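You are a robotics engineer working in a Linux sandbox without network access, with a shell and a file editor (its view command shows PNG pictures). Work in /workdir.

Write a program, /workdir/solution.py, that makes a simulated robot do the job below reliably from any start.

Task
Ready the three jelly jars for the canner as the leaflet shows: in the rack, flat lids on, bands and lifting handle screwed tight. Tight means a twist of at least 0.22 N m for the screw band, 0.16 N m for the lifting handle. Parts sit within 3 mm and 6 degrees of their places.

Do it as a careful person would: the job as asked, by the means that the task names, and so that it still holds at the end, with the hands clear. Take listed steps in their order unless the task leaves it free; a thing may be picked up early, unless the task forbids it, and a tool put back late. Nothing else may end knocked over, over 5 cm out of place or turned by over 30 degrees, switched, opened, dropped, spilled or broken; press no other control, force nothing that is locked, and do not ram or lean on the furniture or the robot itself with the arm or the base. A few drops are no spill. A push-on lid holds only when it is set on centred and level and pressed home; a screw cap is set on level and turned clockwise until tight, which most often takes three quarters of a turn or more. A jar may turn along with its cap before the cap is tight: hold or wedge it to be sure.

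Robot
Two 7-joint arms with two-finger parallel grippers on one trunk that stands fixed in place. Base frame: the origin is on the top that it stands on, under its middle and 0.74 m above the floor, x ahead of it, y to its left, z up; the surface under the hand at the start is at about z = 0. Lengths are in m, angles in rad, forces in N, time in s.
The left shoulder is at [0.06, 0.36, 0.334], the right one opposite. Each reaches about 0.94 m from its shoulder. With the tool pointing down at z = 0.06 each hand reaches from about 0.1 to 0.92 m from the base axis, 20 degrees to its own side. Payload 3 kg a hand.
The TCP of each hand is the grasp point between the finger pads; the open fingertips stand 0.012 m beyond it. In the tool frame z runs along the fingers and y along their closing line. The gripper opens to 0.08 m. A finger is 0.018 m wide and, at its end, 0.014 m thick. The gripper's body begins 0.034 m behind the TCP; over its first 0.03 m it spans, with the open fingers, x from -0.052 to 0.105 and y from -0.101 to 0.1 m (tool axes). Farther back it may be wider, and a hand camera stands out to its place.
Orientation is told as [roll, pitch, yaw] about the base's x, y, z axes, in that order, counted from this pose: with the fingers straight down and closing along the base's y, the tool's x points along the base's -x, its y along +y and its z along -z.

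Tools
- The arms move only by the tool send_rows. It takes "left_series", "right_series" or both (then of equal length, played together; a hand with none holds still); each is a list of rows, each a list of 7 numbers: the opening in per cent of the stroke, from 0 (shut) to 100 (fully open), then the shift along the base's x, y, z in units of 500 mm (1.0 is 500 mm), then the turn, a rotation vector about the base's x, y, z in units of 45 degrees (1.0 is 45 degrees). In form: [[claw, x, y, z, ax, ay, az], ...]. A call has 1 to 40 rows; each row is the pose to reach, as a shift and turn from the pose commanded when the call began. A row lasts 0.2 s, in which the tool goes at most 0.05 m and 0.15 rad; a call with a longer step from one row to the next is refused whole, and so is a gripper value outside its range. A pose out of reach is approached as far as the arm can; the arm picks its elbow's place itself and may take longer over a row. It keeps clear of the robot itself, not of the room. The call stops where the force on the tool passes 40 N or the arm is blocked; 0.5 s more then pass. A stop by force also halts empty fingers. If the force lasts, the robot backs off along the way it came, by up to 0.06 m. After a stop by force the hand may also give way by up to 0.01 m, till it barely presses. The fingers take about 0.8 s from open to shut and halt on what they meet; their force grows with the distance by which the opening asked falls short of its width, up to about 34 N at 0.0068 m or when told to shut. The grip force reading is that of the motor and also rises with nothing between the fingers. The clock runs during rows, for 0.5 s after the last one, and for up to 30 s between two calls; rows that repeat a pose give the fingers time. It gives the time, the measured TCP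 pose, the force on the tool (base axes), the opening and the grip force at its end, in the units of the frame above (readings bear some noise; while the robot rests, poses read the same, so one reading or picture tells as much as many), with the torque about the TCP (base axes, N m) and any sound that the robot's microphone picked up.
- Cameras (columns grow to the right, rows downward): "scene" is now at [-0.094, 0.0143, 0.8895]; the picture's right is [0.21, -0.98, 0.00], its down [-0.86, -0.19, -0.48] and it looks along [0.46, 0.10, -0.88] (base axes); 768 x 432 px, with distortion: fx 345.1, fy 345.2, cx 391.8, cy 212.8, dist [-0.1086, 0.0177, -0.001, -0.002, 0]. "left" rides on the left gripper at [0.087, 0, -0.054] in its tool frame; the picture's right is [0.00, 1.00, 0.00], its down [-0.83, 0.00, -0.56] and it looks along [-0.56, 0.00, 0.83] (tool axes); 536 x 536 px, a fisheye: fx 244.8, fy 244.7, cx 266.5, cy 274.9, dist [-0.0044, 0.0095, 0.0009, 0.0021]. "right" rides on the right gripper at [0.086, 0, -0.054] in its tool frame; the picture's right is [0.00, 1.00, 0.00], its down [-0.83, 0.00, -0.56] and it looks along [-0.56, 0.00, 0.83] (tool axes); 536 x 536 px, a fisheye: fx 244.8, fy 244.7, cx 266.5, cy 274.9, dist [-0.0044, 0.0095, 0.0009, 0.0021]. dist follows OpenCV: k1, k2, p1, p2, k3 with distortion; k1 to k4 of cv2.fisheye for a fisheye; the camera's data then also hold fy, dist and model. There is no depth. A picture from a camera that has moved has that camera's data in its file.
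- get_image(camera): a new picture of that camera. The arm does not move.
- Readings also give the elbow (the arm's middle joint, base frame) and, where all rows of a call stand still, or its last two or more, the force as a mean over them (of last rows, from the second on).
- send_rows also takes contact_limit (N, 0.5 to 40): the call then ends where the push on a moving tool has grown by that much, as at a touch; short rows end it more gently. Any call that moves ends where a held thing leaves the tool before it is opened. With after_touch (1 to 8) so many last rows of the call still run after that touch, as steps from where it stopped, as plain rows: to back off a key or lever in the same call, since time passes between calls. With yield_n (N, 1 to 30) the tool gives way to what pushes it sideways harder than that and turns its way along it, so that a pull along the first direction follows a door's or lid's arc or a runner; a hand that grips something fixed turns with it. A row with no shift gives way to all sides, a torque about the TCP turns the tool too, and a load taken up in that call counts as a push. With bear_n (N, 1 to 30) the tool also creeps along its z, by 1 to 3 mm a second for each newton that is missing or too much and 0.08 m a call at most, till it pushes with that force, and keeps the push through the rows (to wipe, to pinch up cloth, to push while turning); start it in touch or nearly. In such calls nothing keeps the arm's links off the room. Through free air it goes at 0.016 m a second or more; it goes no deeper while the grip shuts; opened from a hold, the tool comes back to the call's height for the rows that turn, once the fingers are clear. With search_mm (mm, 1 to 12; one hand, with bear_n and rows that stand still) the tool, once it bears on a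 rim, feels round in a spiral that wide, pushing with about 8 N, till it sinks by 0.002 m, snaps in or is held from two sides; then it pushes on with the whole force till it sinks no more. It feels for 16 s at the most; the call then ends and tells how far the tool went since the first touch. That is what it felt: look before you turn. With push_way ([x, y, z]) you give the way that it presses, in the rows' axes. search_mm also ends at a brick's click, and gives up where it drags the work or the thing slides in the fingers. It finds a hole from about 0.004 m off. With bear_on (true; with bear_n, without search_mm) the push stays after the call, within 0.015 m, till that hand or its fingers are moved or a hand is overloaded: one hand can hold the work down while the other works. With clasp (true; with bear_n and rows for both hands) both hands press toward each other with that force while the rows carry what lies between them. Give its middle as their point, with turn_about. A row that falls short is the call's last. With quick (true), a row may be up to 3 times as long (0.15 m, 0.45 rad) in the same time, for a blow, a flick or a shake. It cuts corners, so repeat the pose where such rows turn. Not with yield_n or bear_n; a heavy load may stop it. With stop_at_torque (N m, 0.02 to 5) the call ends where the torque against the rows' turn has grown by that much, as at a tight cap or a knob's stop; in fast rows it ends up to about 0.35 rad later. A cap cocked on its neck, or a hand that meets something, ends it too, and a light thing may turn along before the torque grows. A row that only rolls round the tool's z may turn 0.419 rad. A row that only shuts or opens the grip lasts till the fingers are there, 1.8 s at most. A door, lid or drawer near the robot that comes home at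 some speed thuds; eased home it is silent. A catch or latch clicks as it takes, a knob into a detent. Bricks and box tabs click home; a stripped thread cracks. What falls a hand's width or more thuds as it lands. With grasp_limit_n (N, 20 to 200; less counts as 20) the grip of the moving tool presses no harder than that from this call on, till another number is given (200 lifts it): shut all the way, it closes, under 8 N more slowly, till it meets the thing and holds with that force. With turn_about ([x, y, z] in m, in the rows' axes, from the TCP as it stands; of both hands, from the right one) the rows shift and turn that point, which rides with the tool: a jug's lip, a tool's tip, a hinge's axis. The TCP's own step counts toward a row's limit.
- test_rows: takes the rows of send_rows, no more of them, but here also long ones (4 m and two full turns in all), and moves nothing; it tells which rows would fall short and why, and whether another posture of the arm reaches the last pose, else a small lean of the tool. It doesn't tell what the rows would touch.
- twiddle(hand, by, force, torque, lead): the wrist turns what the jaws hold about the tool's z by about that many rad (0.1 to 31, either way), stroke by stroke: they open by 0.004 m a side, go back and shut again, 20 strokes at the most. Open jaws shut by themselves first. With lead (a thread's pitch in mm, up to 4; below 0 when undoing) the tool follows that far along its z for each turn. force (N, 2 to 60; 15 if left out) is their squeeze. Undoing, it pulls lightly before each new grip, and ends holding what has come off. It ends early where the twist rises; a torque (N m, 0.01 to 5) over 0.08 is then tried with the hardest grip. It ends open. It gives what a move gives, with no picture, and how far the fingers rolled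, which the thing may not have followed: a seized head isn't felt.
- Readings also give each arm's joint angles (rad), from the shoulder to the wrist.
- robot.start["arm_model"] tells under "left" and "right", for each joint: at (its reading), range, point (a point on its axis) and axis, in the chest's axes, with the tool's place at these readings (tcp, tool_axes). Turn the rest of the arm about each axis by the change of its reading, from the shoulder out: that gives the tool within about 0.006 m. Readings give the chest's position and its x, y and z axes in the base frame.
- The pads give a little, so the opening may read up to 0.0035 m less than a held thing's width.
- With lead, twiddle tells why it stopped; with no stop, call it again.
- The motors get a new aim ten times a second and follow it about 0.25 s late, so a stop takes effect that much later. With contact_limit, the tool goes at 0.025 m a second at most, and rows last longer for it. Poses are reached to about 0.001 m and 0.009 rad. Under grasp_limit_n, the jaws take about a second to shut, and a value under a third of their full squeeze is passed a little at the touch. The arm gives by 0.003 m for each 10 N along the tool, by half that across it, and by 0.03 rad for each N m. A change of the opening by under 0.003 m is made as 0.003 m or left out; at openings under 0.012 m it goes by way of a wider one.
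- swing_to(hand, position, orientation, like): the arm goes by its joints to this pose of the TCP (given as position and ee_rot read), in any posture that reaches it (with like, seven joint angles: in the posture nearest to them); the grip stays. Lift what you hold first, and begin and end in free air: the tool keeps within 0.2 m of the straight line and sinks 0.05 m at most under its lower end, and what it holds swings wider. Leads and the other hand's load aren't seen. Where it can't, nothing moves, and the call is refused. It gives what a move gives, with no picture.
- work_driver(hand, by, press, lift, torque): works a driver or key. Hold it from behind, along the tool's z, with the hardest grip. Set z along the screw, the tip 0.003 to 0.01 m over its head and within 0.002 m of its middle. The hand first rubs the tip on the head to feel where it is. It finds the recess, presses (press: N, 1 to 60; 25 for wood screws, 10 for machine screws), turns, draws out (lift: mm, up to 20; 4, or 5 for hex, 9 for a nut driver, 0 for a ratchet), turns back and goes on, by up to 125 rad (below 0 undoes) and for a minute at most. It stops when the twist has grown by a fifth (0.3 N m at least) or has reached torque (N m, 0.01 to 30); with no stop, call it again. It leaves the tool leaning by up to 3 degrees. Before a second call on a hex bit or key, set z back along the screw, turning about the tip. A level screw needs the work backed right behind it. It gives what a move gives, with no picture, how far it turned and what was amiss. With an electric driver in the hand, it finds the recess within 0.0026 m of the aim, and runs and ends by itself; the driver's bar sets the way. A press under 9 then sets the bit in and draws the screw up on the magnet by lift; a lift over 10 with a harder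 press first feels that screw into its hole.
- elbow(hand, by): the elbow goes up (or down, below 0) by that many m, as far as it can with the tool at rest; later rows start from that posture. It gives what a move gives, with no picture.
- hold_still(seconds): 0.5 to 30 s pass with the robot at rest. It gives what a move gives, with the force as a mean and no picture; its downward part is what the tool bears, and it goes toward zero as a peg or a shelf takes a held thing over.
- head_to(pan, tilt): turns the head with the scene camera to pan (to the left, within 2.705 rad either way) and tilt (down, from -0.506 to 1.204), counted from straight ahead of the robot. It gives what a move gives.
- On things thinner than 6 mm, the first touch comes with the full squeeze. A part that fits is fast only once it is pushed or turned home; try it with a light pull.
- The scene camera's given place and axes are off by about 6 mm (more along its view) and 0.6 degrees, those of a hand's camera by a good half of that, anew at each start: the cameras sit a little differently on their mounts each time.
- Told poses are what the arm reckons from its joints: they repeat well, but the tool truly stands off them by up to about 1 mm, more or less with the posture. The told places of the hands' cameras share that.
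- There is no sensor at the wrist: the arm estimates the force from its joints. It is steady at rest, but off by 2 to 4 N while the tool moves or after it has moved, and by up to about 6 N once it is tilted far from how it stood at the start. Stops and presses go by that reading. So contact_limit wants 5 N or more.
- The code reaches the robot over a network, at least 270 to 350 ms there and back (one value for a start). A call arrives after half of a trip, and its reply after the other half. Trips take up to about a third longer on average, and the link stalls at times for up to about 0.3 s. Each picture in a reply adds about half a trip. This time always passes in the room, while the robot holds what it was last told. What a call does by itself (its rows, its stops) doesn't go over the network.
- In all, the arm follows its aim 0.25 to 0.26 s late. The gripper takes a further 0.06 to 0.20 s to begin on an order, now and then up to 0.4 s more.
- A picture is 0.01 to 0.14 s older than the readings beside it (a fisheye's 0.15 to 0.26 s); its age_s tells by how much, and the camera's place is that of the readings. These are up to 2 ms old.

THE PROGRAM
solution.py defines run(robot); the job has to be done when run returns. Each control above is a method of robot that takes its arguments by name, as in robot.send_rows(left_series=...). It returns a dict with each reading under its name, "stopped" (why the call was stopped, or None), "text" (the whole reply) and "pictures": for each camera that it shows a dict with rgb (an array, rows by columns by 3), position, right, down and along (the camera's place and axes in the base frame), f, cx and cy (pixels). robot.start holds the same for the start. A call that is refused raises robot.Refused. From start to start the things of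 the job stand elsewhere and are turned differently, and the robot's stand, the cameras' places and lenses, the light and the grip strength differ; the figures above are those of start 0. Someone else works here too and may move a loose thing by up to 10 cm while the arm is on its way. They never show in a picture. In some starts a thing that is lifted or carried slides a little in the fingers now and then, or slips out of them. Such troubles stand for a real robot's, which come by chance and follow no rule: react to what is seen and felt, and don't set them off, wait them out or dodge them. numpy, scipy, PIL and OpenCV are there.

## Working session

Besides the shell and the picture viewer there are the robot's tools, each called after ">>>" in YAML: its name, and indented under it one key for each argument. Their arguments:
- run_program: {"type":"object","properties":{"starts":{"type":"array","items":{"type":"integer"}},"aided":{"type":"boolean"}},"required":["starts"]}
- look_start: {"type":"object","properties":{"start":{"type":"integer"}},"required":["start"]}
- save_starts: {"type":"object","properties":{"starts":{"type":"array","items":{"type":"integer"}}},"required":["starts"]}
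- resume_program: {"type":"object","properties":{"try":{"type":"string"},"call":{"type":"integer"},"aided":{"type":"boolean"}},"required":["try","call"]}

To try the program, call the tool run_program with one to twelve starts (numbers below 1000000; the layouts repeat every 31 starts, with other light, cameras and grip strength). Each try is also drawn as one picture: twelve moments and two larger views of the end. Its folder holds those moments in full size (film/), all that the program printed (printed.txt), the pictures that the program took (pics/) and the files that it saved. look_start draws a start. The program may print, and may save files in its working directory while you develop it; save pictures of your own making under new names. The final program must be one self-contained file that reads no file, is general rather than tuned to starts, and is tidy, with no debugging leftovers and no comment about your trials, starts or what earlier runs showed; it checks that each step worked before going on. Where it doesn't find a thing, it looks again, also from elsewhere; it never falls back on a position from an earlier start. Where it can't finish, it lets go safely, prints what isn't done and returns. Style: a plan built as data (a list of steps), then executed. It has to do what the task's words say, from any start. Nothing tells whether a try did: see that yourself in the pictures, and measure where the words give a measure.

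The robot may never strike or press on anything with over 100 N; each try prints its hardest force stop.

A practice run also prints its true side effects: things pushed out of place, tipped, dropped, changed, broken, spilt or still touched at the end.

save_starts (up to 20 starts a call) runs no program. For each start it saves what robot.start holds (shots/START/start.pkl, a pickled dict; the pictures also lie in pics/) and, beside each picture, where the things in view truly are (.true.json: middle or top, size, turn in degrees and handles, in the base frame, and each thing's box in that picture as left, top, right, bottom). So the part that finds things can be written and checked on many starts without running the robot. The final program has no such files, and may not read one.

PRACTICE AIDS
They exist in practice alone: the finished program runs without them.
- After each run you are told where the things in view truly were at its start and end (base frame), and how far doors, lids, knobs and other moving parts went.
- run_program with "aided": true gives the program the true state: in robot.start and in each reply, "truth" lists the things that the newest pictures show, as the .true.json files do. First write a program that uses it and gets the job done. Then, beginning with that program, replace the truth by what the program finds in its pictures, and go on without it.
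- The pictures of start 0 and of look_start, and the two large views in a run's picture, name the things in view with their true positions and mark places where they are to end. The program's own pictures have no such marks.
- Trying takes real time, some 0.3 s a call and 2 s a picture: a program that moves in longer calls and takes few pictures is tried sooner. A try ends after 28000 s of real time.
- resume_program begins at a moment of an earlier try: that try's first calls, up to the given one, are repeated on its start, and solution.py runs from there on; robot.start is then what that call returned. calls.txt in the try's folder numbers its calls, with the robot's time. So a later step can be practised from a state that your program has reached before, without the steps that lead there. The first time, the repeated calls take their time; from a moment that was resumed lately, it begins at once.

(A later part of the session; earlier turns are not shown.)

>>> run_program:
  starts: [0,6]
  aided: true

```text
start 0: the program ran to its end; ended at 67 s after 38 calls; force stops 0; side effects: none; picture: runs/019_start0/film.png
truly, at the start (base frame, m): canning rack middle [0.352, 0.09, 0.013], turned -90.0 degrees; currant jelly jar middle [0.192, 0.352, 0.031], turned -110.0 degrees; flat lid middle [0.26, -0.117, 0.029], turned -89.0 degrees; currant jelly jar middle [0.323, 0.295, 0.043], turned -170.0 degrees; flat lid middle [0.348, -0.116, 0.029], turned -89.0 degrees; currant jelly jar middle [0.419, 0.275, 0.043], turned -93.0 degrees; flat lid middle [0.436, -0.114, 0.029], turned -89.0 degrees; lifting handle middle [0.497, 0.271, 0.072], turned -93.0 degrees; screw band middle [0.224, -0.202, 0.02], turned -104.0 degrees; screw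 band middle [0.321, -0.21, 0.02], turned 9.0 degrees; screw band middle [0.473, -0.187, 0.02], turned 169.0 degrees; yellow t-shirt middle [0.537, -0.385, 0.006], its own corners (two of the hem, then the upper outer ends) [[0.371, -0.509, 0.002], [0.703, -0.509, 0.002], [0.605, -0.406, 0.005], [0.468, -0.401, 0.005]], the middle of its top edge [0.537, -0.485, 0.006], 51% lying open; canning leaflet middle [0.638, 0.119, 0.133], turned -91.0 degrees; lid board middle [0.349, -0.159, 0.014], turned -89.0 degrees; jar board middle [0.367, 0.278, 0.02], turned -93.0 degrees
truly, at the end (base frame, m): canning rack middle [0.352, 0.09, 0.013], turned -90.0 degrees; currant jelly jar middle [0.192, 0.352, 0.031], turned -110.0 degrees; flat lid middle [0.26, -0.117, 0.029], turned -89.0 degrees; currant jelly jar middle [0.323, 0.295, 0.043], turned -170.0 degrees; flat lid middle [0.348, -0.116, 0.029], turned -89.0 degrees; currant jelly jar middle [0.419, 0.275, 0.043], turned -93.0 degrees; flat lid middle [0.436, -0.114, 0.029], turned -89.0 degrees; lifting handle middle [0.497, 0.271, 0.072], turned -93.0 degrees; screw band middle [0.224, -0.202, 0.02], turned -104.0 degrees; screw band middle [0.321, -0.21, 0.02], turned 9.0 degrees; screw band middle [0.473, -0.187, 0.02], turned 169.0 degrees; yellow t-shirt middle [0.537, -0.385, 0.006], its own corners (two of the hem, then the upper outer ends) [[0.371, -0.509, 0.002], [0.703, -0.509, 0.002], [0.605, -0.406, 0.005], [0.468, -0.401, 0.005]], the middle of its top edge [0.537, -0.485, 0.006], 51% lying open; jar board middle [0.367, 0.278, 0.02], turned -93.0 degrees
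Trying again: there is no room to grasp a jar
Trying again: there is no room to grasp a jar
Trying again: there is no room to grasp a jar
Trying again: there is no room to grasp a jar
Trying again: there is no room to grasp a jar
Trying again: there is no room to grasp a jar
Trying again: there is no room to grasp a jar
Not done: jar 1 into the rack; jar 2 into the rack; jar 3 into the rack; flat lid onto jar 1; flat lid onto jar 2; flat lid onto jar 3; screw band onto jar 1; screw band of jar 1 tight; screw band onto jar 2; screw band of jar 2 tight; screw band onto jar 3; screw band of jar 3 tight; lifting handle onto the stud; lifting handle tight

start 6: the program ran to its end; ended at 613 s after 284 calls; force stops 0; side effects: cj lid1 is still touched; picture: runs/019_start6/film.png
truly, at the start (base frame, m): canning rack middle [0.352, 0.19, 0.013], turned -90.0 degrees; flat lid middle [0.265, -0.008, 0.029], turned -92.0 degrees; currant jelly jar middle [0.329, 0.411, 0.043], turned 38.0 degrees; flat lid middle [0.353, -0.011, 0.029], turned -92.0 degrees; currant jelly jar middle [0.465, 0.336, 0.038], turned -151.0 degrees; flat lid middle [0.441, -0.014, 0.029], turned -92.0 degrees; lifting handle middle [0.499, 0.515, 0.012], turned 93.0 degrees; screw band middle [0.24, -0.14, 0.016], turned 56.0 degrees; screw band middle [0.35, -0.097, 0.02], turned -92.0 degrees; screw band middle [0.481, -0.139, 0.015], turned 148.0 degrees; canning leaflet middle [0.632, 0.19, 0.133], turned -90.0 degrees; yellow t-shirt middle [0.537, -0.285, 0.006], its own corners (two of the hem, then the upper outer ends) [[0.371, -0.409, 0.002], [0.703, -0.409, 0.002], [0.605, -0.306, 0.005], [0.468, -0.301, 0.005]], the middle of its top edge [0.537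, -0.385, 0.006], 51% lying open; lid board middle [0.352, -0.054, 0.014], turned -92.0 degrees
truly, at the end (base frame, m): canning rack middle [0.348, 0.172, 0.013], turned -83.0 degrees; currant jelly jar middle [0.317, 0.212, 0.034], turned 82.0 degrees; flat lid middle [0.439, -0.56, 0.333], turned -121.0 degrees; currant jelly jar middle [0.399, 0.177, 0.034], turned 25.0 degrees; flat lid middle [0.4, 0.177, 0.065], turned -69.0 degrees; currant jelly jar middle [0.328, 0.125, 0.034], turned -34.0 degrees; flat lid middle [0.317, 0.212, 0.065], turned -23.0 degrees; lifting handle middle [0.499, 0.515, 0.012], turned 93.0 degrees; screw band middle [0.24, -0.14, 0.016], turned 56.0 degrees; screw band middle [0.35, -0.097, 0.02], turned -92.0 degrees; screw band middle [0.481, -0.139, 0.015], turned 148.0 degrees; jar board middle [0.358, 0.396, 0.02], turned -85.0 degrees; yellow t-shirt middle [0.537, -0.285, 0.006], its own corners (two of the hem, then the upper outer ends) [[0.371, -0.409, 0.002], [0.703, -0.409, 0.002], [0.605, -0.306, 0.005], [0.468, -0.301, 0.005]], the middle of its top edge [0.537, -0.385, 0.006], 51% lying open
Trying again: the lid does not sit in its place
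Trying again: the lid is not where it was seen
Trying again: the lid does not sit in its place
Trying again: the fingers did not close on the lid
Trying again: the lid is not where it was seen
Trying again: the lid does not go down into its place
Trying again: the right arm has no way to put the lid down
Trying again: the right arm has no way to put the lid down
Trying again: the right arm has no way to put the lid down
Trying again: the right arm has no way to put the lid down
Trying again: the right arm has no way to put the lid down
While clearing the hands: the right arm has no way to put the lid down
Not done: flat lid onto jar 3; screw band onto jar 1; screw band of jar 1 tight; screw band onto jar 2; screw band of jar 2 tight; screw band onto jar 3; screw band of jar 3 tight; lifting handle onto the stud; lifting handle tight
```

```bash
cd /workdir; cut -c1-230 runs/019_start0/log.txt | head -120
```

```text
edge [1. 0. 0.] 0.38 40.9
edge [0. 1. 0.] 0.608 36.2
  #0 l 0.0 [0.5529, 0.1133, 0.3212] [0.0, -0.002, 0.0] F [0.0, 0.0, 0.0] Tz 0.0 w 0.0801 q7 0.466 
  #0 r 0.0 [0.5731, -0.3602, 0.2406] [0.0, 0.0, 0.0] F [0.0, 0.0, 0.0] Tz 0.0 w 0.0801 q7 0.0 
  #1 l 1.3 [0.5529, 0.1136, 0.3702] [0.0, -0.002, 0.0] F [2.1, 1.0, -1.2] Tz -0.23 w 0.0801 q7 0.463 
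  #2 r 3.6 [0.5729, -0.3597, 0.3701] [0.0, 0.0, 0.0] F [0.0, -0.4, 0.6] Tz -0.22 w 0.0801 q7 0.002 
route right [ 0.44 -0.56  0.34] [-0.51 -0.36  0.03  2.43  0.01  1.07 -0.49] 1
  #3 r 5.6 [0.4398, -0.5602, 0.3398] [0.001, 0.0, 0.0] F [-0.9, 0.5, 1.3] Tz -0.06 w 0.0801 q7 -0.496 
route left [0.3578 0.108  0.1612] [ 0.37 -0.08  0.4   2.64 -0.26  0.75 -0.73] 2
  #5 l 8.0 [0.4687, 0.0919, 0.2953] [0.136, 0.03, -0.826] F [0.8, 1.4, 0.2] Tz -0.01 w 0.0801 q7 -0.126 
  #6 l 9.8 [0.3577, 0.1075, 0.1613] [0.003, 0.264, -1.704] F [2.1, 0.7, 1.0] Tz 0.21 w 0.0801 q7 -0.717 
  #7 picture left
route left [0.374  0.1533 0.2489] [ 0.34 -0.09  0.24  2.35  0.01  1.4  -0.03] 1
  #8 l 12.3 [0.3736, 0.1535, 0.2488] [0.002, 0.527, -0.597] F [1.8, 1.8, 0.2] Tz -0.06 w 0.0801 q7 -0.024 
  #9 picture left
route left [0.3354 0.0981 0.1801] [ 0.5  -0.13  0.21  2.62  0.23  0.87  0.44] 1
  #10 l 14.6 [0.3353, 0.0977, 0.1805] [0.002, 0.26, -0.098] F [0.5, 3.4, 1.9] Tz 0.14 w 0.0801 q7 0.443 
  #11 picture left
route left [0.3469 0.0845 0.1612] [ 0.55 -0.12  0.17  2.73  0.55  0.56  1.26] 1
  #12 l 17.2 [0.3467, 0.0845, 0.1613] [0.002, 0.262, 1.003] F [0.8, 1.7, 0.2] Tz -0.16 w 0.0801 q7 1.248 
  #13 picture left
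calibrate [ 0.0075 -0.0028 -0.0024 -0.0025 -0.0038 -0.0037  0.352   0.0901 -0.0025] rms 0.1847 [19, 20, 20, 20]
route left [0.3698 0.3152 0.3064] [ 0.1  -0.35  0.01  2.47  0.06  1.54  0.09] 1
  #14 l 20.6 [0.3695, 0.3157, 0.3065] [0.0, 0.524, 0.005] F [0.4, 1.8, 0.8] Tz -0.01 w 0.0801 q7 0.093 
  #15 picture left
route left [0.447  0.4155 0.2753] [ 0.02 -0.41 -0.16  2.65 -0.08  0.9  -2.48] 1
  #16 l 25.6 [0.4471, 0.4154, 0.2757] [0.0, -0.002, -2.398] F [0.3, 0.3, 0.9] Tz -0.01 w 0.0801 q7 -2.466 
  #17 picture left
route left [0.4857 0.3306 0.2753] [-0.04 -0.29  0.11  2.54  0.04  0.89 -3.06] 1
  #18 l 28.0 [0.4855, 0.3304, 0.2749] [-0.004, -0.002, -3.103] F [0.7, 3.0, -0.3] Tz -0.05 w 0.0801 q7 -3.061 
  #19 picture left
route left [0.44 0.48 0.34] [-0.35 -0.46  0.04  2.52  0.02  1.08 -1.89] 1
  #20 l 31.1 [0.4395, 0.4802, 0.3397] [0.0, 0.002, -1.569] F [0.8, 0.4, -0.2] Tz -0.13 w 0.0801 q7 -1.89 
route right [0.3572 0.0836 0.1618] [ 1.    0.29  0.02  2.12 -0.24  0.93 -0.61] 2
  #22 r 35.1 [0.5296, 0.0001, 0.3496] [-0.243, -0.065, 1.438] F [-1.0, 0.2, 1.8] Tz -0.21 w 0.0801 q7 -0.644 
  #23 r 36.8 [0.3565, 0.0839, 0.1614] [-0.002, 0.26, 1.797] F [-1.0, -0.1, 1.5] Tz 0.08 w 0.0801 q7 -0.6 
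  #24 picture right
route right [0.3746 0.0389 0.249 ] [ 0.88  0.28 -0.02  1.88  0.13  1.49  0.21] 1
  #25 r 39.4 [0.3748, 0.0391, 0.2493] [0.003, 0.522, 0.6] F [0.6, -1.2, -0.4] Tz -0.21 w 0.0801 q7 0.201 
  #26 picture right
route right [0.2907 0.0954 0.1698] [ 0.88  0.15  0.22  2.36 -0.05  0.64  1.14] 1
  #27 r 42.2 [0.2908, 0.0956, 0.1705] [0.003, 0.0, 0.0] F [1.0, -1.0, 1.4] Tz -0.06 w 0.0801 q7 1.131 
  #28 picture right
route right [0.3491 0.105  0.1618] [0.98 0.23 0.01 2.29 0.45 0.57 1.61] 1
  #29 r 44.5 [0.3494, 0.1052, 0.1617] [-0.002, 0.26, -1.002] F [-0.9, -1.3, 1.2] Tz -0.2 w 0.0801 q7 1.614 
  #30 picture right
calibrate [ 0.0013  0.0002  0.0033  0.007  -0.0023  0.0049  0.3514  0.0897 -0.0007] rms 0.2962 [19, 21, 15, 17]
route right [ 0.2904 -0.1403  0.3073] [ 0.83 -0.58 -0.15  2.66  0.1   1.25  0.67] 1
  #31 r 47.5 [0.2902, -0.1401, 0.3067] [0.005, 0.262, 0.002] F [0.1, -1.3, 1.2] Tz -0.28 w 0.0801 q7 0.656 
  #32 picture right
route right [ 0.3517 -0.1998  0.3073] [ 0.7  -0.56 -0.08  2.66 -0.28  1.21 -0.84] 1
  #33 r 51.1 [0.3516, -0.1995, 0.3075] [0.003, 0.26, 1.597] F [-0.2, 0.5, 1.2] Tz -0.13 w 0.0801 q7 -0.841 
  #34 picture right
route right [ 0.487  -0.146   0.2814] [ 0.76 -0.15 -0.29  2.38 -0.05  0.91 -2.59] 1
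  #35 r 55.0 [0.487, -0.1461, 0.2814] [0.004, 0.0, 3.096] F [-0.5, 0.3, 0.9] Tz 0.03 w 0.0801 q7 -2.587 
  #36 picture right
edge [1. 0. 0.] 0.372 29.1
edge [0. 1. 0.] 0.608 55.6
fixtures [(array([0.3678, 0.2792]), np.float32(0.52489847)), (array([ 0.3486, -0.1592]), np.float32(0.6089045))] [0.6366 0.1194] 0.8422
     jar ways 0.7835 0.7728
     jar ways 0.7183 0.5392
     jar ways 0.6227 0.5283
     jar ways 0.7768 0.7731
     jar ways 0.2165 0.2376
   found jar [0.1879 0.3534 0.0274] tilt 7 0.78 apart 1.000
       ERR jar [-1.   1.3  0. ] tilt 0.0 true 0 [0.192, 0.352, 0.031] -110.0
   found jar [0.1882 0.3535 0.0277] tilt 7 0.78 apart 0.004
   found jar [0.4189 0.2752 0.0428] tilt 2 0.72 apart 0.241
       ERR jar [0.  0.5 0. ] tilt 0.0 true 0 [0.419, 0.275, 0.043] -93.0
   found jar [0.3216 0.2943 0.0414] tilt 3 0.62 apart 0.099
       ERR jar [-0.1 -0.1  0. ] tilt 0.0 true 0 [0.323, 0.295, 0.043] -170.0
   found jar [0.3477 0.3099 0.0564] tilt 17 0.22 apart 0.032
   found band [ 0.1936  0.356  -0.0099] tilt 12 0.26 apart 1.000
   found band [0.4946 0.1641 0.0121] tilt 27 0.13 apart 1.000
     handle 0.4484 0.4242
     handle 0.4484 0.8088
     handle 0.4615 0.6528
     handle 0.2836 0.8511
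     handle 0.4453 0.0
     handle 0.3675 0.0
     handle 0.3489 0.568
     handle 0.3861 0.0715
   found handle [0.3704 0.0459 0.0097] tilt 79 0.46 apart 1.000
   found handle [0.3627 0.0498 0.0174] tilt 82 0.45 apart 1.000
       ERR handle [-134.3 -221.2  -54.6] tilt 81.8 true 0 [0.497, 0.271, 0.072] -93.0
   found handle [0.3065 0.0777 0.0061] tilt 87 0.38 apart 0.064
   found handle [0.3517 0.1224 0.0204] tilt 76 0.35 apart 0.073
   found handle [0.3662 0.1236 0.0157] tilt 92 0.28 apart 0.074
   found handle [0.3733 0.1487 0.0226] tilt 76 0.06 apart 0.100
   found handle [0.3709 0.0791 0.0073] tilt 89 0.00 apart 0.032
   found handle [0.3151 0.1324 0.0212] tilt 70 0.00 apart 0.095
   found lid [ 0.437  -0.1127  0.0266] tilt 3 0.87 apart 1.000
       ERR lid [1.3 0.8 0.5] tilt 0.0 true 0 [0.436, -0.114, 0.029] -89.0
   found lid [ 0.2596 -0.1164  0.025 ] tilt 2 0.86 apart 0.178
       ERR lid [-0.2 -0.3  0.5] tilt 0.0 true 0 [0.26, -0.117, 0.029] -89.0
   found lid [ 0.3482 -0.114   0.0248] tilt 3 0.84 apart 0.089
       ERR lid [-0.7  1.8  0.5] tilt 0.0 true 0 [0.348, -0.116, 0.029] -89.0
   found lid [ 0.2664 -0.1301  0.0552] tilt 16 0.32 apart 0.029
   found lid [ 0.4207 -0.1143  0.0534] tilt 9 0.31 apart 0.029
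   found band [ 0.2225 -0.2029  0.0175] tilt 3 0.83 apart 1.000
       ERR band [-0.8 -0.9 -0.5] tilt 0.0 true 0 [0.224, -0.202, 0.02] -104.0
   found band [ 0.4736 -0.1871  0.0181] tilt 1 0.81 apart 0.251
       ERR band [ 0.1 -0.1 -0.5] tilt 0.0 true 0 [0.473, -0.187, 0.02] 169.0
   found band [ 0.3205 -0.2113  0.0174] tilt 4 0.70 apart 0.098
       ERR band [-0.2 -0.8 -0.5] tilt 0.0 true 0 [0.321, -0.21, 0.02] 9.0
   found band [ 0.48   -0.1825  0.0406] tilt 30 0.27 apart 0.023
   found band [ 0.4424 -0.1823  0.0586] tilt 9 0.27 apart 0.050
   found band [ 0.3507 -0.2035  0.0537] tilt 7 0.24 apart 0.046
     handle 0.4246 0.6388
     handle 0.4637 0.8531
     handle 0.3967 0.7104
     handle 0.4344 0.4724
     handle 0.4234 0.7263
     handle 0.3766 0.7846
     handle 0.3734 0.727
     handle 0.379 0.4928
     handle 0.4577 0.4533
   found handle [0.3392 0.0979 0.0119] tilt 86 0.46 apart 1.000
       ERR handle [-157.8 -173.1  -60.1] tilt 86.3 true 0 [0.497, 0.271, 0.072] -93.0
   found handle [0.319  0.0716 0.0195] tilt 82 0.42 apart 0.034
```

```bash
cd /workdir; cut -c1-200 runs/019_start0/log.txt | sed -n 120,150p; ls runs/019_start0 runs/019_start0/pics
```

```text
   found handle [0.319  0.0716 0.0195] tilt 82 0.42 apart 0.034
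   found handle [0.3305 0.0692 0.0272] tilt 78 0.42 apart 0.034
   found handle [0.3609 0.0503 0.0175] tilt 85 0.41 apart 0.053
   found handle [0.3661 0.043  0.0083] tilt 76 0.41 apart 0.061
   found handle [0.3005 0.0835 0.0145] tilt 79 0.40 apart 0.041
   found handle [0.3149 0.0855 0.0172] tilt 85 0.38 apart 0.028
   found handle [ 0.0607 -0.0442  0.0812] tilt 2 0.37 apart 0.320
   found handle [0.3044 0.0708 0.0203] tilt 81 0.37 apart 0.045
STEP jar 1 into the rack
PLAN jar [0.3392 0.0979 0.0119] tilt 86 None
TROUBLE there is no room to grasp a jar
STEP jar 1 into the rack
PLAN jar [0.3392 0.0979 0.0119] tilt 86 None
TROUBLE there is no room to grasp a jar
STEP jar 1 into the rack
PLAN jar [0.3392 0.0979 0.0119] tilt 86 None
TROUBLE there is no room to grasp a jar
STEP jar 1 into the rack
PLAN jar [0.3392 0.0979 0.0119] tilt 86 None
TROUBLE there is no room to grasp a jar
STEP jar 1 into the rack
PLAN jar [0.3392 0.0979 0.0119] tilt 86 None
TROUBLE there is no room to grasp a jar
STEP jar 1 into the rack
PLAN jar [0.3392 0.0979 0.0119] tilt 86 None
TROUBLE there is no room to grasp a jar
STEP jar 1 into the rack
PLAN jar [0.3392 0.0979 0.0119] tilt 86 None
TROUBLE there is no room to grasp a jar
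  #37 r 64.1 [0.4872, -0.1459, 0.2918] [0.004, 0.002, 3.096] F [-1.0, -0.6, 1.1] Tz -0.21 w 0.0801 q7 -2.581 
route right [ 0.44 -0.56  0.34] [-0.34 -0.37 -0.13  2.43 -0.05  1.07 -2.01] 1
runs/019_start0:
calls.txt
film
film.png
log.txt
pics
printed.txt
solution.py
views.pkl

runs/019_start0/pics:
000_left.json
000_left.png
000_right.json
000_right.png
000_scene.json
000_scene.png
005_scene.json
005_scene.png
008_left.json
008_left.png
011_left.json
011_left.png
013_left.json
013_left.png
015_left.json
015_left.png
018_left.json
018_left.png
021_left.json
021_left.png
023_left.json
023_left.png
026_scene.json
026_scene.png
030_right.json
030_right.png
032_right.json
032_right.png
035_right.json
035_right.png
037_right.json
037_right.png
040_right.json
040_right.png
042_right.json
042_right.png
045_right.json
045_right.png
```

```bash
cd /workdir; grep -n "STEP\|TROUBLE" runs/019_start6/log.txt; awk '/^STEP/{f=1} f' runs/019_start6/log.txt | cut -c1-260 | head -130
```

```text
127:STEP jar 1 into the rack
165:STEP jar 2 into the rack
205:STEP jar 3 into the rack
254:STEP flat lid onto jar 1
299:TROUBLE the lid does not sit in its place
351:STEP flat lid onto jar 2
394:STEP flat lid onto jar 3
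413:TROUBLE the lid is not where it was seen
470:STEP flat lid onto jar 3
544:TROUBLE the lid does not sit in its place
590:STEP flat lid onto jar 3
615:TROUBLE the fingers did not close on the lid
663:STEP jar 3 into the rack
802:STEP flat lid onto jar 3
821:TROUBLE the lid is not where it was seen
874:STEP flat lid onto jar 3
948:TROUBLE the lid does not go down into its place
950:TROUBLE the right arm has no way to put the lid down
952:TROUBLE the right arm has no way to put the lid down
954:TROUBLE the right arm has no way to put the lid down
956:TROUBLE the right arm has no way to put the lid down
958:TROUBLE the right arm has no way to put the lid down
STEP jar 1 into the rack
PLAN jar [0.3297 0.4114 0.043 ] tilt 0 0
     option right pitch -4 h 0.012 open 0.074 cost 2.7 + 2.2
     option right pitch -4 h 0.012 open 0.065 cost 4.2 + 2.2
     option right pitch 4 h 0.012 open 0.074 cost 2.6 + 2.2
     option right pitch 4 h 0.012 open 0.065 cost 4.1 + 2.2
  #37 r 63.6 [0.4135, -0.0404, 0.2979] [0.002, 0.258, 3.098] F [-0.6, -0.4, 0.2] Tz 0.2 w 0.0741 q7 -2.119 
route right [0.3284 0.4067 0.1248] [ 1.17  1.15  0.13  0.79 -0.13  1.13 -3.18] 1
  #38 r 66.0 [0.4339, 0.2299, 0.2671] [0.094, 0.164, -2.477] F [-0.8, -1.1, 0.3] Tz 0.1 w 0.0741 q7 -2.632 
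  #39 r 68.4 [0.3282, 0.4064, 0.125] [0.003, 0.07, -1.838] F [0.9, -0.6, 1.4] Tz 0.0 w 0.0741 q7 -3.15 
  #40 picture right
     near jar [-1.5 -0.2] 0.67
       ERR jar [-0.8  0.2  0. ] tilt 0.0 true 0 [0.329, 0.411, 0.043] 38.0
  #41 r 70.1 [0.3274, 0.4082, 0.1093] [-0.003, 0.072, -1.829] F [0.3, 0.1, 1.9] Tz 0.02 w 0.0741 q7 -3.163 
  #42 r 73.4 [0.3286, 0.4107, 0.0556] [0.002, 0.066, -1.829] F [-0.3, 0.0, 1.7] Tz -0.07 w 0.0741 q7 -3.175 
  #43 r 75.3 [0.3284, 0.4107, 0.0557] [0.004, 0.066, -1.829] F [-0.4, -0.5, 1.8] Tz 0.03 w 0.0534 q7 -3.175 
  #44 r 76.9 [0.3284, 0.4107, 0.1282] [0.004, 0.066, -1.829] F [-0.4, 1.2, -1.6] Tz -0.03 w 0.0534 q7 -3.163 
route right [0.4032 0.1905 0.1286] [ 1.01  0.53  0.    1.89  0.    0.65 -3.18] 1
  #45 r 79.9 [0.4025, 0.1907, 0.1285] [0.004, 0.065, -2.091] F [-0.9, 0.2, -0.9] Tz 0.01 w 0.0534 q7 -3.14 
  #46 picture right
     grip jar was (-0.5 0.0 12.6 p3.8 r0.0) now (-0.2 -0.1 12.2 p2.9 r0.0) 0.62
       ERR jar by touch [-0.2 -0.2  0.1] tilt 0.2 true 0 [0.403, 0.191, 0.116] 23.0
       ERR jar by sight [ 0.1 -0.3 -0.3] tilt 0.9 true 0 [0.403, 0.191, 0.116] 23.0
     rack rim [1.  0.3] 0.6431
     rack turn 0.0 2.1
     holes [10] [-1.4 -0.8  0.2] rms 0.2344
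       ERR rack [-1.1  0.4 -0. ] tilt 0.0 true 0 [0.352, 0.19, 0.013] -90.0
  #47 r 82.2 [0.4036, 0.19, 0.0761] [-0.001, 0.054, -2.091] F [0.3, -0.3, -0.7] Tz 0.04 w 0.0534 q7 -3.149 
  #48 r 83.4 [0.4036, 0.19, 0.0762] [-0.002, 0.053, -2.091] F [0.3, -0.3, -0.8] Tz 0.03 w 0.0534 q7 -3.149 
       ERR jar over its place [-0.3  0.5  0. ] tilt 0.2 true 1 [0.404, 0.19, 0.064] 23.0
  #49 r 87.2 [0.4029, 0.19, 0.0473] [-0.003, 0.047, -2.091] F [-0.2, -0.5, 0.9] Tz 0.04 w 0.0534 q7 -3.142 
     high 0.0011
  #50 r 88.7 [0.4029, 0.19, 0.0473] [-0.003, 0.047, -2.091] F [0.0, -0.2, 1.3] Tz 0.05 w 0.0674 q7 -3.142 
  #51 r 90.2 [0.4024, 0.1888, 0.0871] [-0.003, 0.047, -2.091] F [-0.1, -0.2, 0.2] Tz 0.04 w 0.0674 q7 -3.14 
  #52 r 91.5 [0.402, 0.1881, 0.1067] [-0.003, 0.047, -2.091] F [-0.2, 0.2, 0.5] Tz 0.07 w 0.0674 q7 -3.138 
  #53 picture right
     placed? jar off [-0.175   0.0154] moved [-0.0753  0.1633] score 0.73 free 0.80 dz 0.9 tilt 1.6
       ERR jar [-0.1  0.6  0. ] tilt 0.0 true 0 [0.403, 0.19, 0.034] 23.0
STEP jar 2 into the rack
PLAN jar [0.2146 0.4651 0.031 ] tilt 0 1
     option left pitch -12 h 0.006 open 0.074 cost 8.3 + 8.5
     option left pitch -12 h 0.006 open 0.065 cost 9.8 + 8.5
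route right [ 0.44 -0.56  0.34] [-0.34 -0.37 -0.13  2.43 -0.05  1.07 -2.01] 2
  #54 r 98.7 [0.5216, -0.0614, 0.4198] [-0.175, 0.132, 2.948] F [-0.2, 0.0, 0.7] Tz -0.02 w 0.0674 q7 -2.447 
  #55 r 100.7 [0.4395, -0.5607, 0.3394] [0.0, -0.004, 1.57] F [0.3, -0.2, 0.7] Tz -0.01 w 0.0674 q7 -2.012 
  #56 l 102.5 [0.44, 0.5601, 0.3399] [-0.002, 0.004, -1.569] F [-0.3, -1.0, 0.3] Tz -0.04 w 0.0741 q7 -2.002 
route left [0.2273 0.4579 0.1055] [-0.46  0.11  0.24  2.77  2.75 -0.45 -0.38] 1
  #57 l 104.8 [0.5276, 0.5205, 0.2831] [-0.051, -0.586, -0.358] F [-1.9, -1.8, 1.4] Tz -0.06 w 0.0741 q7 -1.452 
  #58 l 107.1 [0.4432, 0.5594, 0.1745] [-0.47, -0.297, 1.253] F [-3.1, -1.3, 1.3] Tz -0.15 w 0.0741 q7 -0.92 
  #59 l 109.3 [0.2274, 0.4579, 0.1058] [-0.002, -0.206, 2.617] F [-2.3, 0.4, 1.6] Tz -0.1 w 0.0741 q7 -0.389 
  #60 picture left
     near jar [-0.2 -1. ] 0.68
       ERR jar [-0.5 -0.9  0. ] tilt 0.0 true 0 [0.215, 0.465, 0.031] -151.0
  #61 l 111.1 [0.224, 0.4584, 0.0905] [0.005, -0.216, 2.623] F [-2.7, 0.5, 1.6] Tz -0.16 w 0.0741 q7 -0.307 
  #62 l 114.3 [0.2147, 0.4643, 0.0368] [-0.002, -0.213, 2.615] F [-2.2, -0.5, 1.2] Tz -0.14 w 0.0741 q7 0.005 
  #63 l 116.8 [0.2148, 0.4644, 0.0368] [-0.002, -0.208, 2.614] F [-2.0, -0.1, 1.4] Tz -0.08 w 0.0534 q7 0.002 
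  #64 l 118.6 [0.2145, 0.4633, 0.1219] [-0.002, -0.208, 2.614] F [-1.1, 0.1, -1.1] Tz -0.08 w 0.0534 q7 -0.489 
route left [0.3245 0.2355 0.1218] [ 0.75  0.07 -0.04  2.66  2.6  -0.34 -1.66] 1
  #65 l 121.9 [0.3247, 0.2358, 0.122] [0.002, -0.211, 0.265] F [-3.5, -1.1, -1.9] Tz -0.07 w 0.0534 q7 -1.623 
  #66 picture left
     grip jar was (1.1 0.0 5.7 p-12.2 r0.0) now (1.8 1.2 5.3 p-11.7 r-0.0) 0.78
       ERR jar by touch [ 0.2 -0.1 -0.2] tilt 0.2 true 0 [0.325, 0.236, 0.116] 75.0
       ERR jar by sight [ 0.9  1.1 -0.7] tilt 0.4 true 0 [0.325, 0.236, 0.116] 75.0
     rack rim [ 0.1256 -0.5196] 0.5833
     rack turn -1.0 2.6
     holes [11] [0.2027 0.507  0.5685] rms 0.1408
       ERR rack [-0.8  0.4 -0. ] tilt 0.0 true 0 [0.352, 0.19, 0.013] -90.0
  #67 l 124.2 [0.3264, 0.2349, 0.0697] [-0.002, -0.204, 0.262] F [-3.0, 0.1, -3.5] Tz -0.01 w 0.0534 q7 -1.068 
  #68 l 125.4 [0.3258, 0.2342, 0.0691] [-0.002, -0.204, 0.262] F [-2.7, 0.3, -3.0] Tz -0.02 w 0.0534 q7 -1.066 
       ERR jar over its place [-1.2  1.1  0.6] tilt 0.1 true 0 [0.326, 0.234, 0.063] 74.0
  #69 l 129.2 [0.3262, 0.2344, 0.0399] [-0.002, -0.206, 0.262] F [-2.0, -1.3, 9.3] Tz 0.02 w 0.0534 q7 -1.11 
     high 0.0004
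  #70 l 131.7 [0.3263, 0.2343, 0.04] [-0.002, -0.206, 0.262] F [-1.8, -0.9, -0.6] Tz 0.03 w 0.0674 q7 -1.108 
  #71 l 133.3 [0.3181, 0.2327, 0.0767] [-0.002, -0.208, 0.26] F [-1.7, -1.1, 0.6] Tz -0.06 w 0.0674 q7 -1.07 
  #72 l 134.5 [0.3182, 0.2326, 0.0979] [-0.002, -0.206, 0.262] F [-3.1, -0.8, 0.0] Tz 0.0 w 0.0674 q7 -1.347 
  #73 picture left
     placed? jar off [ 1.2 -0.8] moved [ 1.3 -0.4] score 0.67 free 0.86 dz 1.5 tilt 0.8
       ERR jar [0.5 0.9 0. ] tilt 0.0 true 0 [0.326, 0.234, 0.034] 74.0
STEP jar 3 into the rack
PLAN jar [0.4649 0.3361 0.0391] tilt 21 2
     option left pitch 0 h 0.012 open 0.074 cost 2.4 + 4.5
     option left pitch 0 h 0.012 open 0.065 cost 3.9 + 4.5
     option right pitch 0 h 0.012 open 0.074 cost 2.8 + 2.4
     option right pitch 0 h 0.012 open 0.065 cost 4.3 + 2.4
     option left pitch -4 h 0.012 open 0.074 cost 2.6 + 4.5
     option left pitch -4 h 0.012 open 0.065 cost 4.1 + 4.5
     option right pitch -4 h 0.012 open 0.074 cost 3.0 + 2.5
     option right pitch -4 h 0.012 open 0.065 cost 4.5 + 2.5
     option left pitch 4 h 0.012 open 0.074 cost 3.0 + 4.5
     option left pitch 4 h 0.012 open 0.065 cost 4.5 + 4.5
     option right pitch 4 h 0.012 open 0.074 cost 3.3 + 2.5
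     option right pitch 4 h 0.012 open 0.065 cost 4.8 + 2.5
route left [0.44 0.56 0.34] [-0.51 -0.36  0.03  2.43  0.01  1.07 -0.49] 1
  #74 l 138.3 [0.5498, 0.2868, 0.2408] [-0.474, -0.433, 0.092] F [-1.6, -2.5, 0.4] Tz 0.1 w 0.0674 q7 -0.911 
  #75 l 141.0 [0.4396, 0.5604, 0.3401] [-0.002, -0.004, -0.002] F [-1.4, -0.1, 0.9] Tz -0.07 w 0.0674 q7 -0.496 
  #76 r 142.4 [0.4399, -0.5603, 0.3397] [0.0, -0.002, 1.572] F [0.3, 0.0, 0.4] Tz 0.04 w 0.0743 q7 -2.011 
route right [0.47   0.3064 0.1154] [0.75 0.9  0.31 1.4  0.05 0.61 1.49] 2
  #77 r 146.3 [0.4077, -0.2615, 0.1494] [-0.068, 0.351, 1.346] F [-0.1, -0.1, 0.6] Tz 0.06 w 0.0743 q7 -0.602 
  #78 r 150.2 [0.4699, 0.3066, 0.1155] [0.271, 0.264, -0.58] F [-0.3, -1.2, 1.9] Tz -0.08 w 0.0743 q7 1.464 
  #79 picture right
     near jar [-0.4111  0.0025] 0.69
       ERR jar [-0.3  0.2  0.9] tilt 21.9 true 22 [0.465, 0.336, 0.038] -151.0
  #80 r 151.9 [0.4682, 0.3111, 0.1003] [0.29, 0.258, -0.581] F [-0.6, -1.4, 1.2] Tz 0.01 w 0.0743 q7 1.485 
  #81 r 155.1 [0.4656, 0.3319, 0.0504] [0.29, 0.258, -0.581] F [-0.4, -0.4, 1.5] Tz -0.04 w 0.0743 q7 1.494 
  #82 r 157.5 [0.4648, 0.3313, 0.0508] [0.288, 0.253, -0.578] F [-0.1, -1.5, 1.1] Tz -0.01 w 0.0531 q7 1.492 
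  #83 r 159.3 [0.465, 0.3318, 0.135] [0.288, 0.251, -0.578] F [-0.9, -0.1, -0.3] Tz 0.07 w 0.0531 q7 1.518 
route right [0.325  0.1453 0.1283] [ 0.9   0.38  0.19  2.15 -0.12  0.63  0.91] 1
  #84 r 161.8 [0.3251, 0.1453, 0.1283] [0.002, 0.002, 0.264] F [0.1, 0.0, -0.7] Tz 0.11 w 0.0531 q7 0.908 
  #85 picture right
     grip jar was (0.0 0.0 12.3 p0.0 r0.0) now (0.2 0.0 12.8 p0.2 r0.0) 0.64
       ERR jar by touch [-0.1  0.3 -1. ] tilt 0.1 true 1 [0.325, 0.145, 0.115] -99.0
       ERR jar by sight [ 0.   0.3 -0.5] tilt 0.1 true 1 [0.325, 0.145, 0.115] -99.0
     rack rim [-0.1424  0.1041] 0.8008
     rack turn -1.0 2.0
     holes [7] [-0.4  0.6  1.7] rms 0.2124
       ERR rack [-1.3  1.1 -0. ] tilt 0.0 true 0 [0.352, 0.19, 0.013] -90.0
  #86 r 164.1 [0.3248, 0.1457, 0.0768] [0.002, 0.002, 0.264] F [0.2, -0.1, -0.3] Tz 0.05 w 0.0531 q7 0.937 
  #87 r 165.3 [0.3248, 0.1456, 0.0768] [0.002, 0.002, 0.264] F [0.1, -0.1, -0.3] Tz 0.04 w 0.0531 q7 0.937 
       ERR jar over its place [-0.4  0.6  1. ] tilt 0.1 true 1 [0.325, 0.145, 0.063] -99.0
  #88 r 169.1 [0.325, 0.1456, 0.0481] [0.0, 0.002, 0.264] F [1.3, 0.4, 1.5] Tz 0.01 w 0.0531 q7 0.949 
     high 0.0013
  #89 r 170.5 [0.3251, 0.1455, 0.047] [-0.006, 0.0, 0.263] F [0.5, -0.1, 1.0] Tz 0.01 w 0.0672 q7 0.955 
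  #90 r 172.1 [0.3255, 0.146, 0.0876] [-0.006, 0.0, 0.263] F [0.4, -0.1, 0.2] Tz -0.05 w 0.0672 q7 0.935 
  #91 r 173.3 [0.3251, 0.1459, 0.1073] [-0.004, 0.0, 0.263] F [0.6, -0.2, -0.4] Tz 0.01 w 0.0672 q7 0.927 
  #92 picture right
     placed? jar off [0.1931 0.6362] moved [0.3085 0.7239] score 0.85 free 0.86 dz 1.3 tilt 0.7
       ERR jar [0.1 0.3 0. ] tilt 0.0 true 0 [0.325, 0.146, 0.034] -99.0
STEP flat lid onto jar 1
PLAN lid [ 0.3531 -0.0098  0.0295] tilt 0 0
     option left pitch 0 h 0.005 open 0.069 cost 0.8 + 1.9
```

```bash
cd /workdir; sed -n 254,470p runs/019_start6/log.txt | grep -v "option\|found\|handle 0\|jar ways" | cut -c1-240 | head -150
```

```text
STEP flat lid onto jar 1
PLAN lid [ 0.3531 -0.0098  0.0295] tilt 0 0
  #93 r 176.2 [0.3251, 0.1459, 0.1071] [-0.006, 0.0, 0.263] F [0.6, -0.2, -0.1] Tz 0.0 w 0.0702 q7 0.927 
route right [ 0.3531 -0.0098  0.1045] [ 0.87  0.18  0.    2.54 -0.    0.41  0.09] 1
  #94 r 178.3 [0.3532, -0.0096, 0.1045] [0.003, -0.005, 0.789] F [-0.5, 0.2, 0.3] Tz 0.02 w 0.0702 q7 0.091 
  #95 picture right
     near lid [ 0.3215 -0.276 ] 0.87
       ERR lid [0.4 1.  0.5] tilt 0.0 true 0 [0.353, -0.011, 0.029] -92.0
  #96 r 180.0 [0.3531, -0.0103, 0.0893] [-0.003, 0.004, 0.778] F [1.0, -0.2, 2.2] Tz 0.05 w 0.0702 q7 0.115 
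  #97 r 183.3 [0.3535, -0.01, 0.0346] [-0.003, 0.004, 0.787] F [-0.9, -0.9, 1.5] Tz 0.12 w 0.0702 q7 0.122 
  #98 r 185.4 [0.3535, -0.0101, 0.0346] [-0.003, 0.004, 0.787] F [-0.8, -1.0, 1.7] Tz 0.12 w 0.0474 q7 0.122 
  #99 r 187.0 [0.3539, -0.0101, 0.0975] [-0.003, 0.004, 0.787] F [0.1, -1.5, 0.1] Tz 0.04 w 0.0474 q7 0.108 
route right [0.4027 0.1916 0.1301] [ 1.    0.56  0.01  1.82 -0.01  0.77 -0.03] 1
  #100 r 189.3 [0.4026, 0.1922, 0.1299] [-0.003, 0.002, 1.045] F [-0.2, -0.7, 0.7] Tz -0.03 w 0.0474 q7 -0.028 
  #101 picture right
     grip lid was (0.1 0.0 5.1 p0.2 r0.0) now (-1.7 -0.2 6.0 p0.5 r-0.8) 0.94
       ERR lid by touch [-1.2  0.1  0.2] tilt 0.2 true 0 [0.402, 0.191, 0.125] -77.0
       ERR lid by sight [-3.1 -0.1  1.1] tilt 0.8 true 0 [0.402, 0.191, 0.125] -77.0
     stack 0 jar [ 0.6415 -0.5096] 0.8033
       ERR jar [0.3 1.  0. ] tilt 0.0 true 0 [0.403, 0.19, 0.034] 23.0
  #102 r 191.7 [0.4027, 0.1889, 0.0837] [-0.012, 0.007, 1.044] F [0.7, -0.3, 1.6] Tz 0.09 w 0.0474 q7 -0.021 
  #103 r 192.9 [0.4019, 0.19, 0.0828] [-0.012, 0.007, 1.045] F [1.3, -0.6, 1.4] Tz 0.12 w 0.0474 q7 -0.019 
       ERR lid over its place [ 1.   3.3 -0.2] tilt 0.2 true 1 [0.402, 0.188, 0.077] -77.0
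  #104 r 195.6 [0.4022, 0.1906, 0.0769] [-0.012, 0.005, 1.044] F [1.1, -1.5, 6.8] Tz 0.16 w 0.0474 q7 -0.017 
     high 0.0059
  #105 r 204.4 [0.4015, 0.1881, 0.0717] [-0.007, 0.012, 1.057] F [-0.3, 0.4, 2.4] Tz 0.12 w 0.0474 q7 -0.031 ['the right tool went since the first touch: [-0.0008, -0.0022, -0.0053]', 'stopped in row 9 (right hand): it sank and bears again,
     high after search 0.0007
  #106 r 206.1 [0.4015, 0.1881, 0.0716] [-0.007, 0.012, 1.057] F [0.1, 0.5, 1.0] Tz 0.11 w 0.0614 q7 -0.031 
  #107 r 207.7 [0.402, 0.1888, 0.1111] [-0.007, 0.012, 1.057] F [-0.5, -0.3, -0.3] Tz 0.03 w 0.0614 q7 -0.03 
  #108 r 208.9 [0.4016, 0.1888, 0.1315] [-0.007, 0.012, 1.057] F [-0.4, -0.9, 0.2] Tz 0.0 w 0.0614 q7 -0.03 
  #109 picture right
     placed? lid off [-1.5 -2.2] moved [-0.6551 -0.6543] score 0.71 free 0.91 dz 2.0 tilt 4.5
       ERR lid [ 0.9  1.8 -1. ] tilt 0.0 true 4 [0.401, 0.187, 0.066] -76.0
TROUBLE the lid does not sit in its place
  #110 r 211.0 [0.4016, 0.1892, 0.1717] [-0.007, 0.012, 1.057] F [-0.3, -1.0, 0.6] Tz -0.04 w 0.0614 q7 -0.028 
  #111 r 212.2 [0.4014, 0.1888, 0.1814] [-0.007, 0.012, 1.057] F [-0.5, -1.0, -0.8] Tz 0.0 w 0.0614 q7 -0.028 
route right [ 0.44 -0.56  0.34] [-0.51 -0.36  0.03  2.43  0.01  1.07 -0.49] 2
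  #112 r 213.7 [0.4673, 0.0993, 0.2676] [0.018, -0.054, 0.995] F [0.7, -1.0, 1.5] Tz -0.11 w 0.0614 q7 -0.166 
  #113 r 216.9 [0.4396, -0.5602, 0.3398] [0.003, 0.0, -0.003] F [1.5, -0.1, 0.5] Tz 0.07 w 0.0614 q7 -0.496 
route left [0.3721 0.1965 0.2064] [ 0.5  -0.14 -0.15  2.55  0.3   1.18  0.44] 1
  #114 l 219.6 [0.3716, 0.1963, 0.2059] [0.0, 0.527, 0.267] F [-0.3, -0.6, 0.3] Tz -0.06 w 0.0674 q7 0.435 
  #115 picture left
route left [0.3554 0.1695 0.2064] [ 0.19 -0.16  0.53  2.56 -0.24  1.16 -0.49] 1
  #116 l 222.4 [0.3555, 0.1695, 0.2069] [-0.003, 0.52, -1.335] F [-3.0, -0.8, -0.7] Tz -0.3 w 0.0674 q7 -0.497 
  #117 picture left
route left [0.4306 0.2171 0.1897] [ 0.32 -0.2   0.05  2.72  0.02  0.62 -2.48] 1
  #118 l 226.6 [0.4306, 0.217, 0.1897] [0.002, -0.001, -2.833] F [-2.5, -0.6, 0.4] Tz -0.07 w 0.0674 q7 -2.492 
  #119 picture left
     rack rim [ 1.5 -0.9] 0.5586
     rack turn 2.0 1.7
       ERR rack [ 2.2  0.2 -0. ] tilt 0.0 true 0 [0.35, 0.19, 0.013] -90.0
     stack 0 jar [-2.8 -3.5] 0.5208
       ERR jar [-1.  -1.5  0. ] tilt 0.0 true 0 [0.403, 0.19, 0.034] 17.0
     stack 1 jar [-0.4  1.3] 0.7289
       ERR jar [ 0.  -0.2  0. ] tilt 0.0 true 0 [0.325, 0.235, 0.034] 74.0
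     stack 2 jar [-4.4  1.6] 0.5761
       ERR jar [-0.1  0.2  0. ] tilt 0.0 true 0 [0.324, 0.146, 0.034] -99.0
       ERR lid [-1.9 -6.4 -7.9] tilt 4.4 true 0 [0.265, -0.008, 0.029] -92.0
       ERR lid [ 1.1  0.2 -1. ] tilt 0.0 true 4 [0.401, 0.187, 0.066] -76.0
STEP flat lid onto jar 2
PLAN lid [ 0.4414 -0.0129  0.0295] tilt 0 1
route left [0.36 0.56 0.34] [-0.52 -0.6  -0.06  2.62 -0.04  1.12 -2.13] 1
  #120 l 233.4 [0.3599, 0.5604, 0.34] [0.0, 0.0, -1.569] F [-2.3, -1.0, 0.6] Tz -0.17 w 0.0674 q7 -2.121 
  #121 r 234.8 [0.4401, -0.5598, 0.3397] [0.003, 0.0, -0.002] F [0.8, -0.6, -0.8] Tz 0.09 w 0.0692 q7 -0.494 
route right [ 0.4414 -0.0129  0.1045] [ 0.76  0.3  -0.02  2.34  0.01  0.49  0.21] 1
  #122 r 237.9 [0.4413, -0.0121, 0.104] [0.0, 0.0, 0.527] F [-1.1, 1.2, 0.9] Tz 0.01 w 0.0692 q7 0.209 
  #123 picture right
     near lid [0.3376 0.0764] 0.90
       ERR lid [0.8 1.2 0.5] tilt 0.0 true 0 [0.441, -0.014, 0.029] -92.0
  #124 r 239.6 [0.442, -0.0138, 0.0898] [0.0, 0.0, 0.524] F [-0.5, -0.8, 1.5] Tz 0.0 w 0.0692 q7 0.208 
  #125 r 243.0 [0.4421, -0.0123, 0.0347] [0.0, 0.0, 0.524] F [-0.1, 1.0, 1.8] Tz -0.03 w 0.0692 q7 0.211 
  #126 r 245.1 [0.442, -0.0125, 0.0347] [0.0, 0.0, 0.524] F [-0.6, 0.7, 1.7] Tz 0.01 w 0.0474 q7 0.211 
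  #127 r 246.7 [0.4418, -0.0127, 0.0966] [0.0, 0.0, 0.524] F [0.2, -0.1, 0.6] Tz -0.06 w 0.0474 q7 0.215 
route right [0.325  0.2354 0.1302] [ 1.07  0.56  0.09  1.81 -0.07  0.77 -0.38] 1
  #128 r 248.8 [0.325, 0.2359, 0.1304] [0.0, 0.005, 1.573] F [0.5, -0.5, 0.7] Tz -0.08 w 0.0474 q7 -0.365 
  #129 picture right
     grip lid was (0.5 0.0 5.2 p0.0 r-0.0) now (-0.8 -0.0 5.5 p0.9 r-0.7) 0.89
       ERR lid by touch [-1.3 -0.  -0.2] tilt 0.3 true 0 [0.325, 0.234, 0.125] -32.0
       ERR lid by sight [-2.7 -0.   0.1] tilt 1.0 true 0 [0.325, 0.234, 0.125] -32.0
     stack 1 jar [-0.8095  0.7152] 0.7932
       ERR jar [-0.8  0.5  0. ] tilt 0.0 true 0 [0.325, 0.235, 0.034] 74.0
  #130 r 251.1 [0.324, 0.2343, 0.0818] [-0.011, 0.011, 1.571] F [-0.4, -0.2, 0.7] Tz 0.15 w 0.0474 q7 -0.34 
  #131 r 252.3 [0.3241, 0.2342, 0.083] [-0.016, 0.017, 1.57] F [-1.0, -0.3, 0.6] Tz 0.15 w 0.0474 q7 -0.333 
       ERR lid over its place [-0.8  2.9 -0.6] tilt 0.2 true 1 [0.325, 0.232, 0.078] -32.0
  #132 r 255.0 [0.3243, 0.2355, 0.0709] [-0.014, 0.016, 1.57] F [0.7, -0.4, 7.3] Tz 0.09 w 0.0474 q7 -0.332 
     high 0.0003
  #133 r 256.8 [0.3243, 0.2355, 0.071] [-0.016, 0.017, 1.57] F [0.4, 0.3, 1.2] Tz 0.0 w 0.0614 q7 -0.33 
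  #134 r 258.2 [0.3238, 0.2356, 0.1076] [-0.016, 0.017, 1.57] F [-0.5, -1.0, 0.3] Tz -0.03 w 0.0614 q7 -0.333 
  #135 r 259.5 [0.3232, 0.2351, 0.1277] [-0.016, 0.017, 1.57] F [-0.1, -0.6, 0.8] Tz -0.05 w 0.0614 q7 -0.337 
  #136 picture right
     placed? lid off [0.2 1. ] moved [0.0208 0.3612] score 0.94 free 0.95 dz 0.5 tilt 1.0
       ERR lid [-0.6  1.6  0. ] tilt 0.0 true 0 [0.325, 0.235, 0.065] -31.0
STEP flat lid onto jar 3
PLAN lid [ 0.2631 -0.0144  0.0211] tilt 4 2
  #137 r 262.5 [0.3233, 0.2351, 0.1276] [-0.016, 0.017, 1.57] F [0.0, -0.7, 0.8] Tz -0.05 w 0.0695 q7 -0.337 
route right [ 0.2638 -0.0084  0.0988] [ 1.24  0.11 -0.18  2.66 -0.02  0.44 -0.38] 1
  #138 r 264.9 [0.2634, -0.0088, 0.0985] [0.0, 0.077, 1.457] F [0.2, -0.1, 0.3] Tz 0.01 w 0.0695 q7 -0.368 
  #139 picture right
     near lid [ 2.5 10. ] 0.42
TROUBLE the lid is not where it was seen
  #140 r 266.8 [0.2643, -0.0053, 0.1389] [0.0, 0.078, 1.457] F [0.3, 0.1, 0.6] Tz 0.03 w 0.0695 q7 -0.356 
  #141 r 268.0 [0.2641, -0.0053, 0.1491] [0.0, 0.078, 1.457] F [-0.3, 0.9, -0.3] Tz 0.02 w 0.0695 q7 -0.353 
route right [ 0.2331 -0.0127  0.2035] [ 1.08 -0.21 -0.05  2.66  0.31  0.83  0.91] 1
  #142 r 270.8 [0.2332, -0.0128, 0.2036] [0.003, 0.26, -0.099] F [0.5, 0.3, 1.0] Tz -0.09 w 0.0695 q7 0.906 
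  #143 picture right
route right [ 0.2623 -0.0444  0.2035] [ 0.96 -0.19  0.09  2.61 -0.12  0.96 -0.38] 1
  #144 r 274.0 [0.2624, -0.0446, 0.2038] [0.002, 0.265, 1.504] F [0.5, 0.6, 0.5] Tz -0.03 w 0.0695 q7 -0.368 
  #145 picture right
route right [ 0.3441 -0.0246  0.1888] [ 0.92 -0.08 -0.05  2.59 -0.01  0.64 -2.13] 1
  #146 r 277.9 [0.3445, -0.0246, 0.1885] [0.002, 0.0, 3.002] F [-1.5, -1.3, 0.2] Tz 0.0 w 0.0695 q7 -2.126 
  #147 picture right
     rack rim [-1.9  0.4] 0.7751
     rack turn -2.0 3.0
       ERR rack [ 0.3  0.6 -0. ] tilt 0.0 true 0 [0.35, 0.19, 0.013] -90.0
     stack 0 lid [1.  2.8] 0.7489
       ERR lid [ 0.   1.7 -1. ] tilt 0.0 true 4 [0.401, 0.187, 0.066] -76.0
     stack 1 lid [ 1.9 -1.8] 0.8089
       ERR lid [1.1 1.2 0. ] tilt 0.0 true 0 [0.325, 0.235, 0.065] -31.0
     stack 2 jar [ 3.5 -0.7] 0.8545
       ERR jar [-0.1  0.9  0. ] tilt 0.0 true 0 [0.324, 0.146, 0.034] -99.0
       ERR lid [-0.2  1.1  0.5] tilt 0.0 true 0 [0.265, -0.008, 0.029] -92.0
       ERR band [ 0.3  0.2 -0.5] tilt 0.0 true 0 [0.35, -0.097, 0.02] -92.0
       ERR band [-0.4  0.6  0.1] tilt 18.9 true 19 [0.24, -0.14, 0.016] 56.0
STEP flat lid onto jar 3
```

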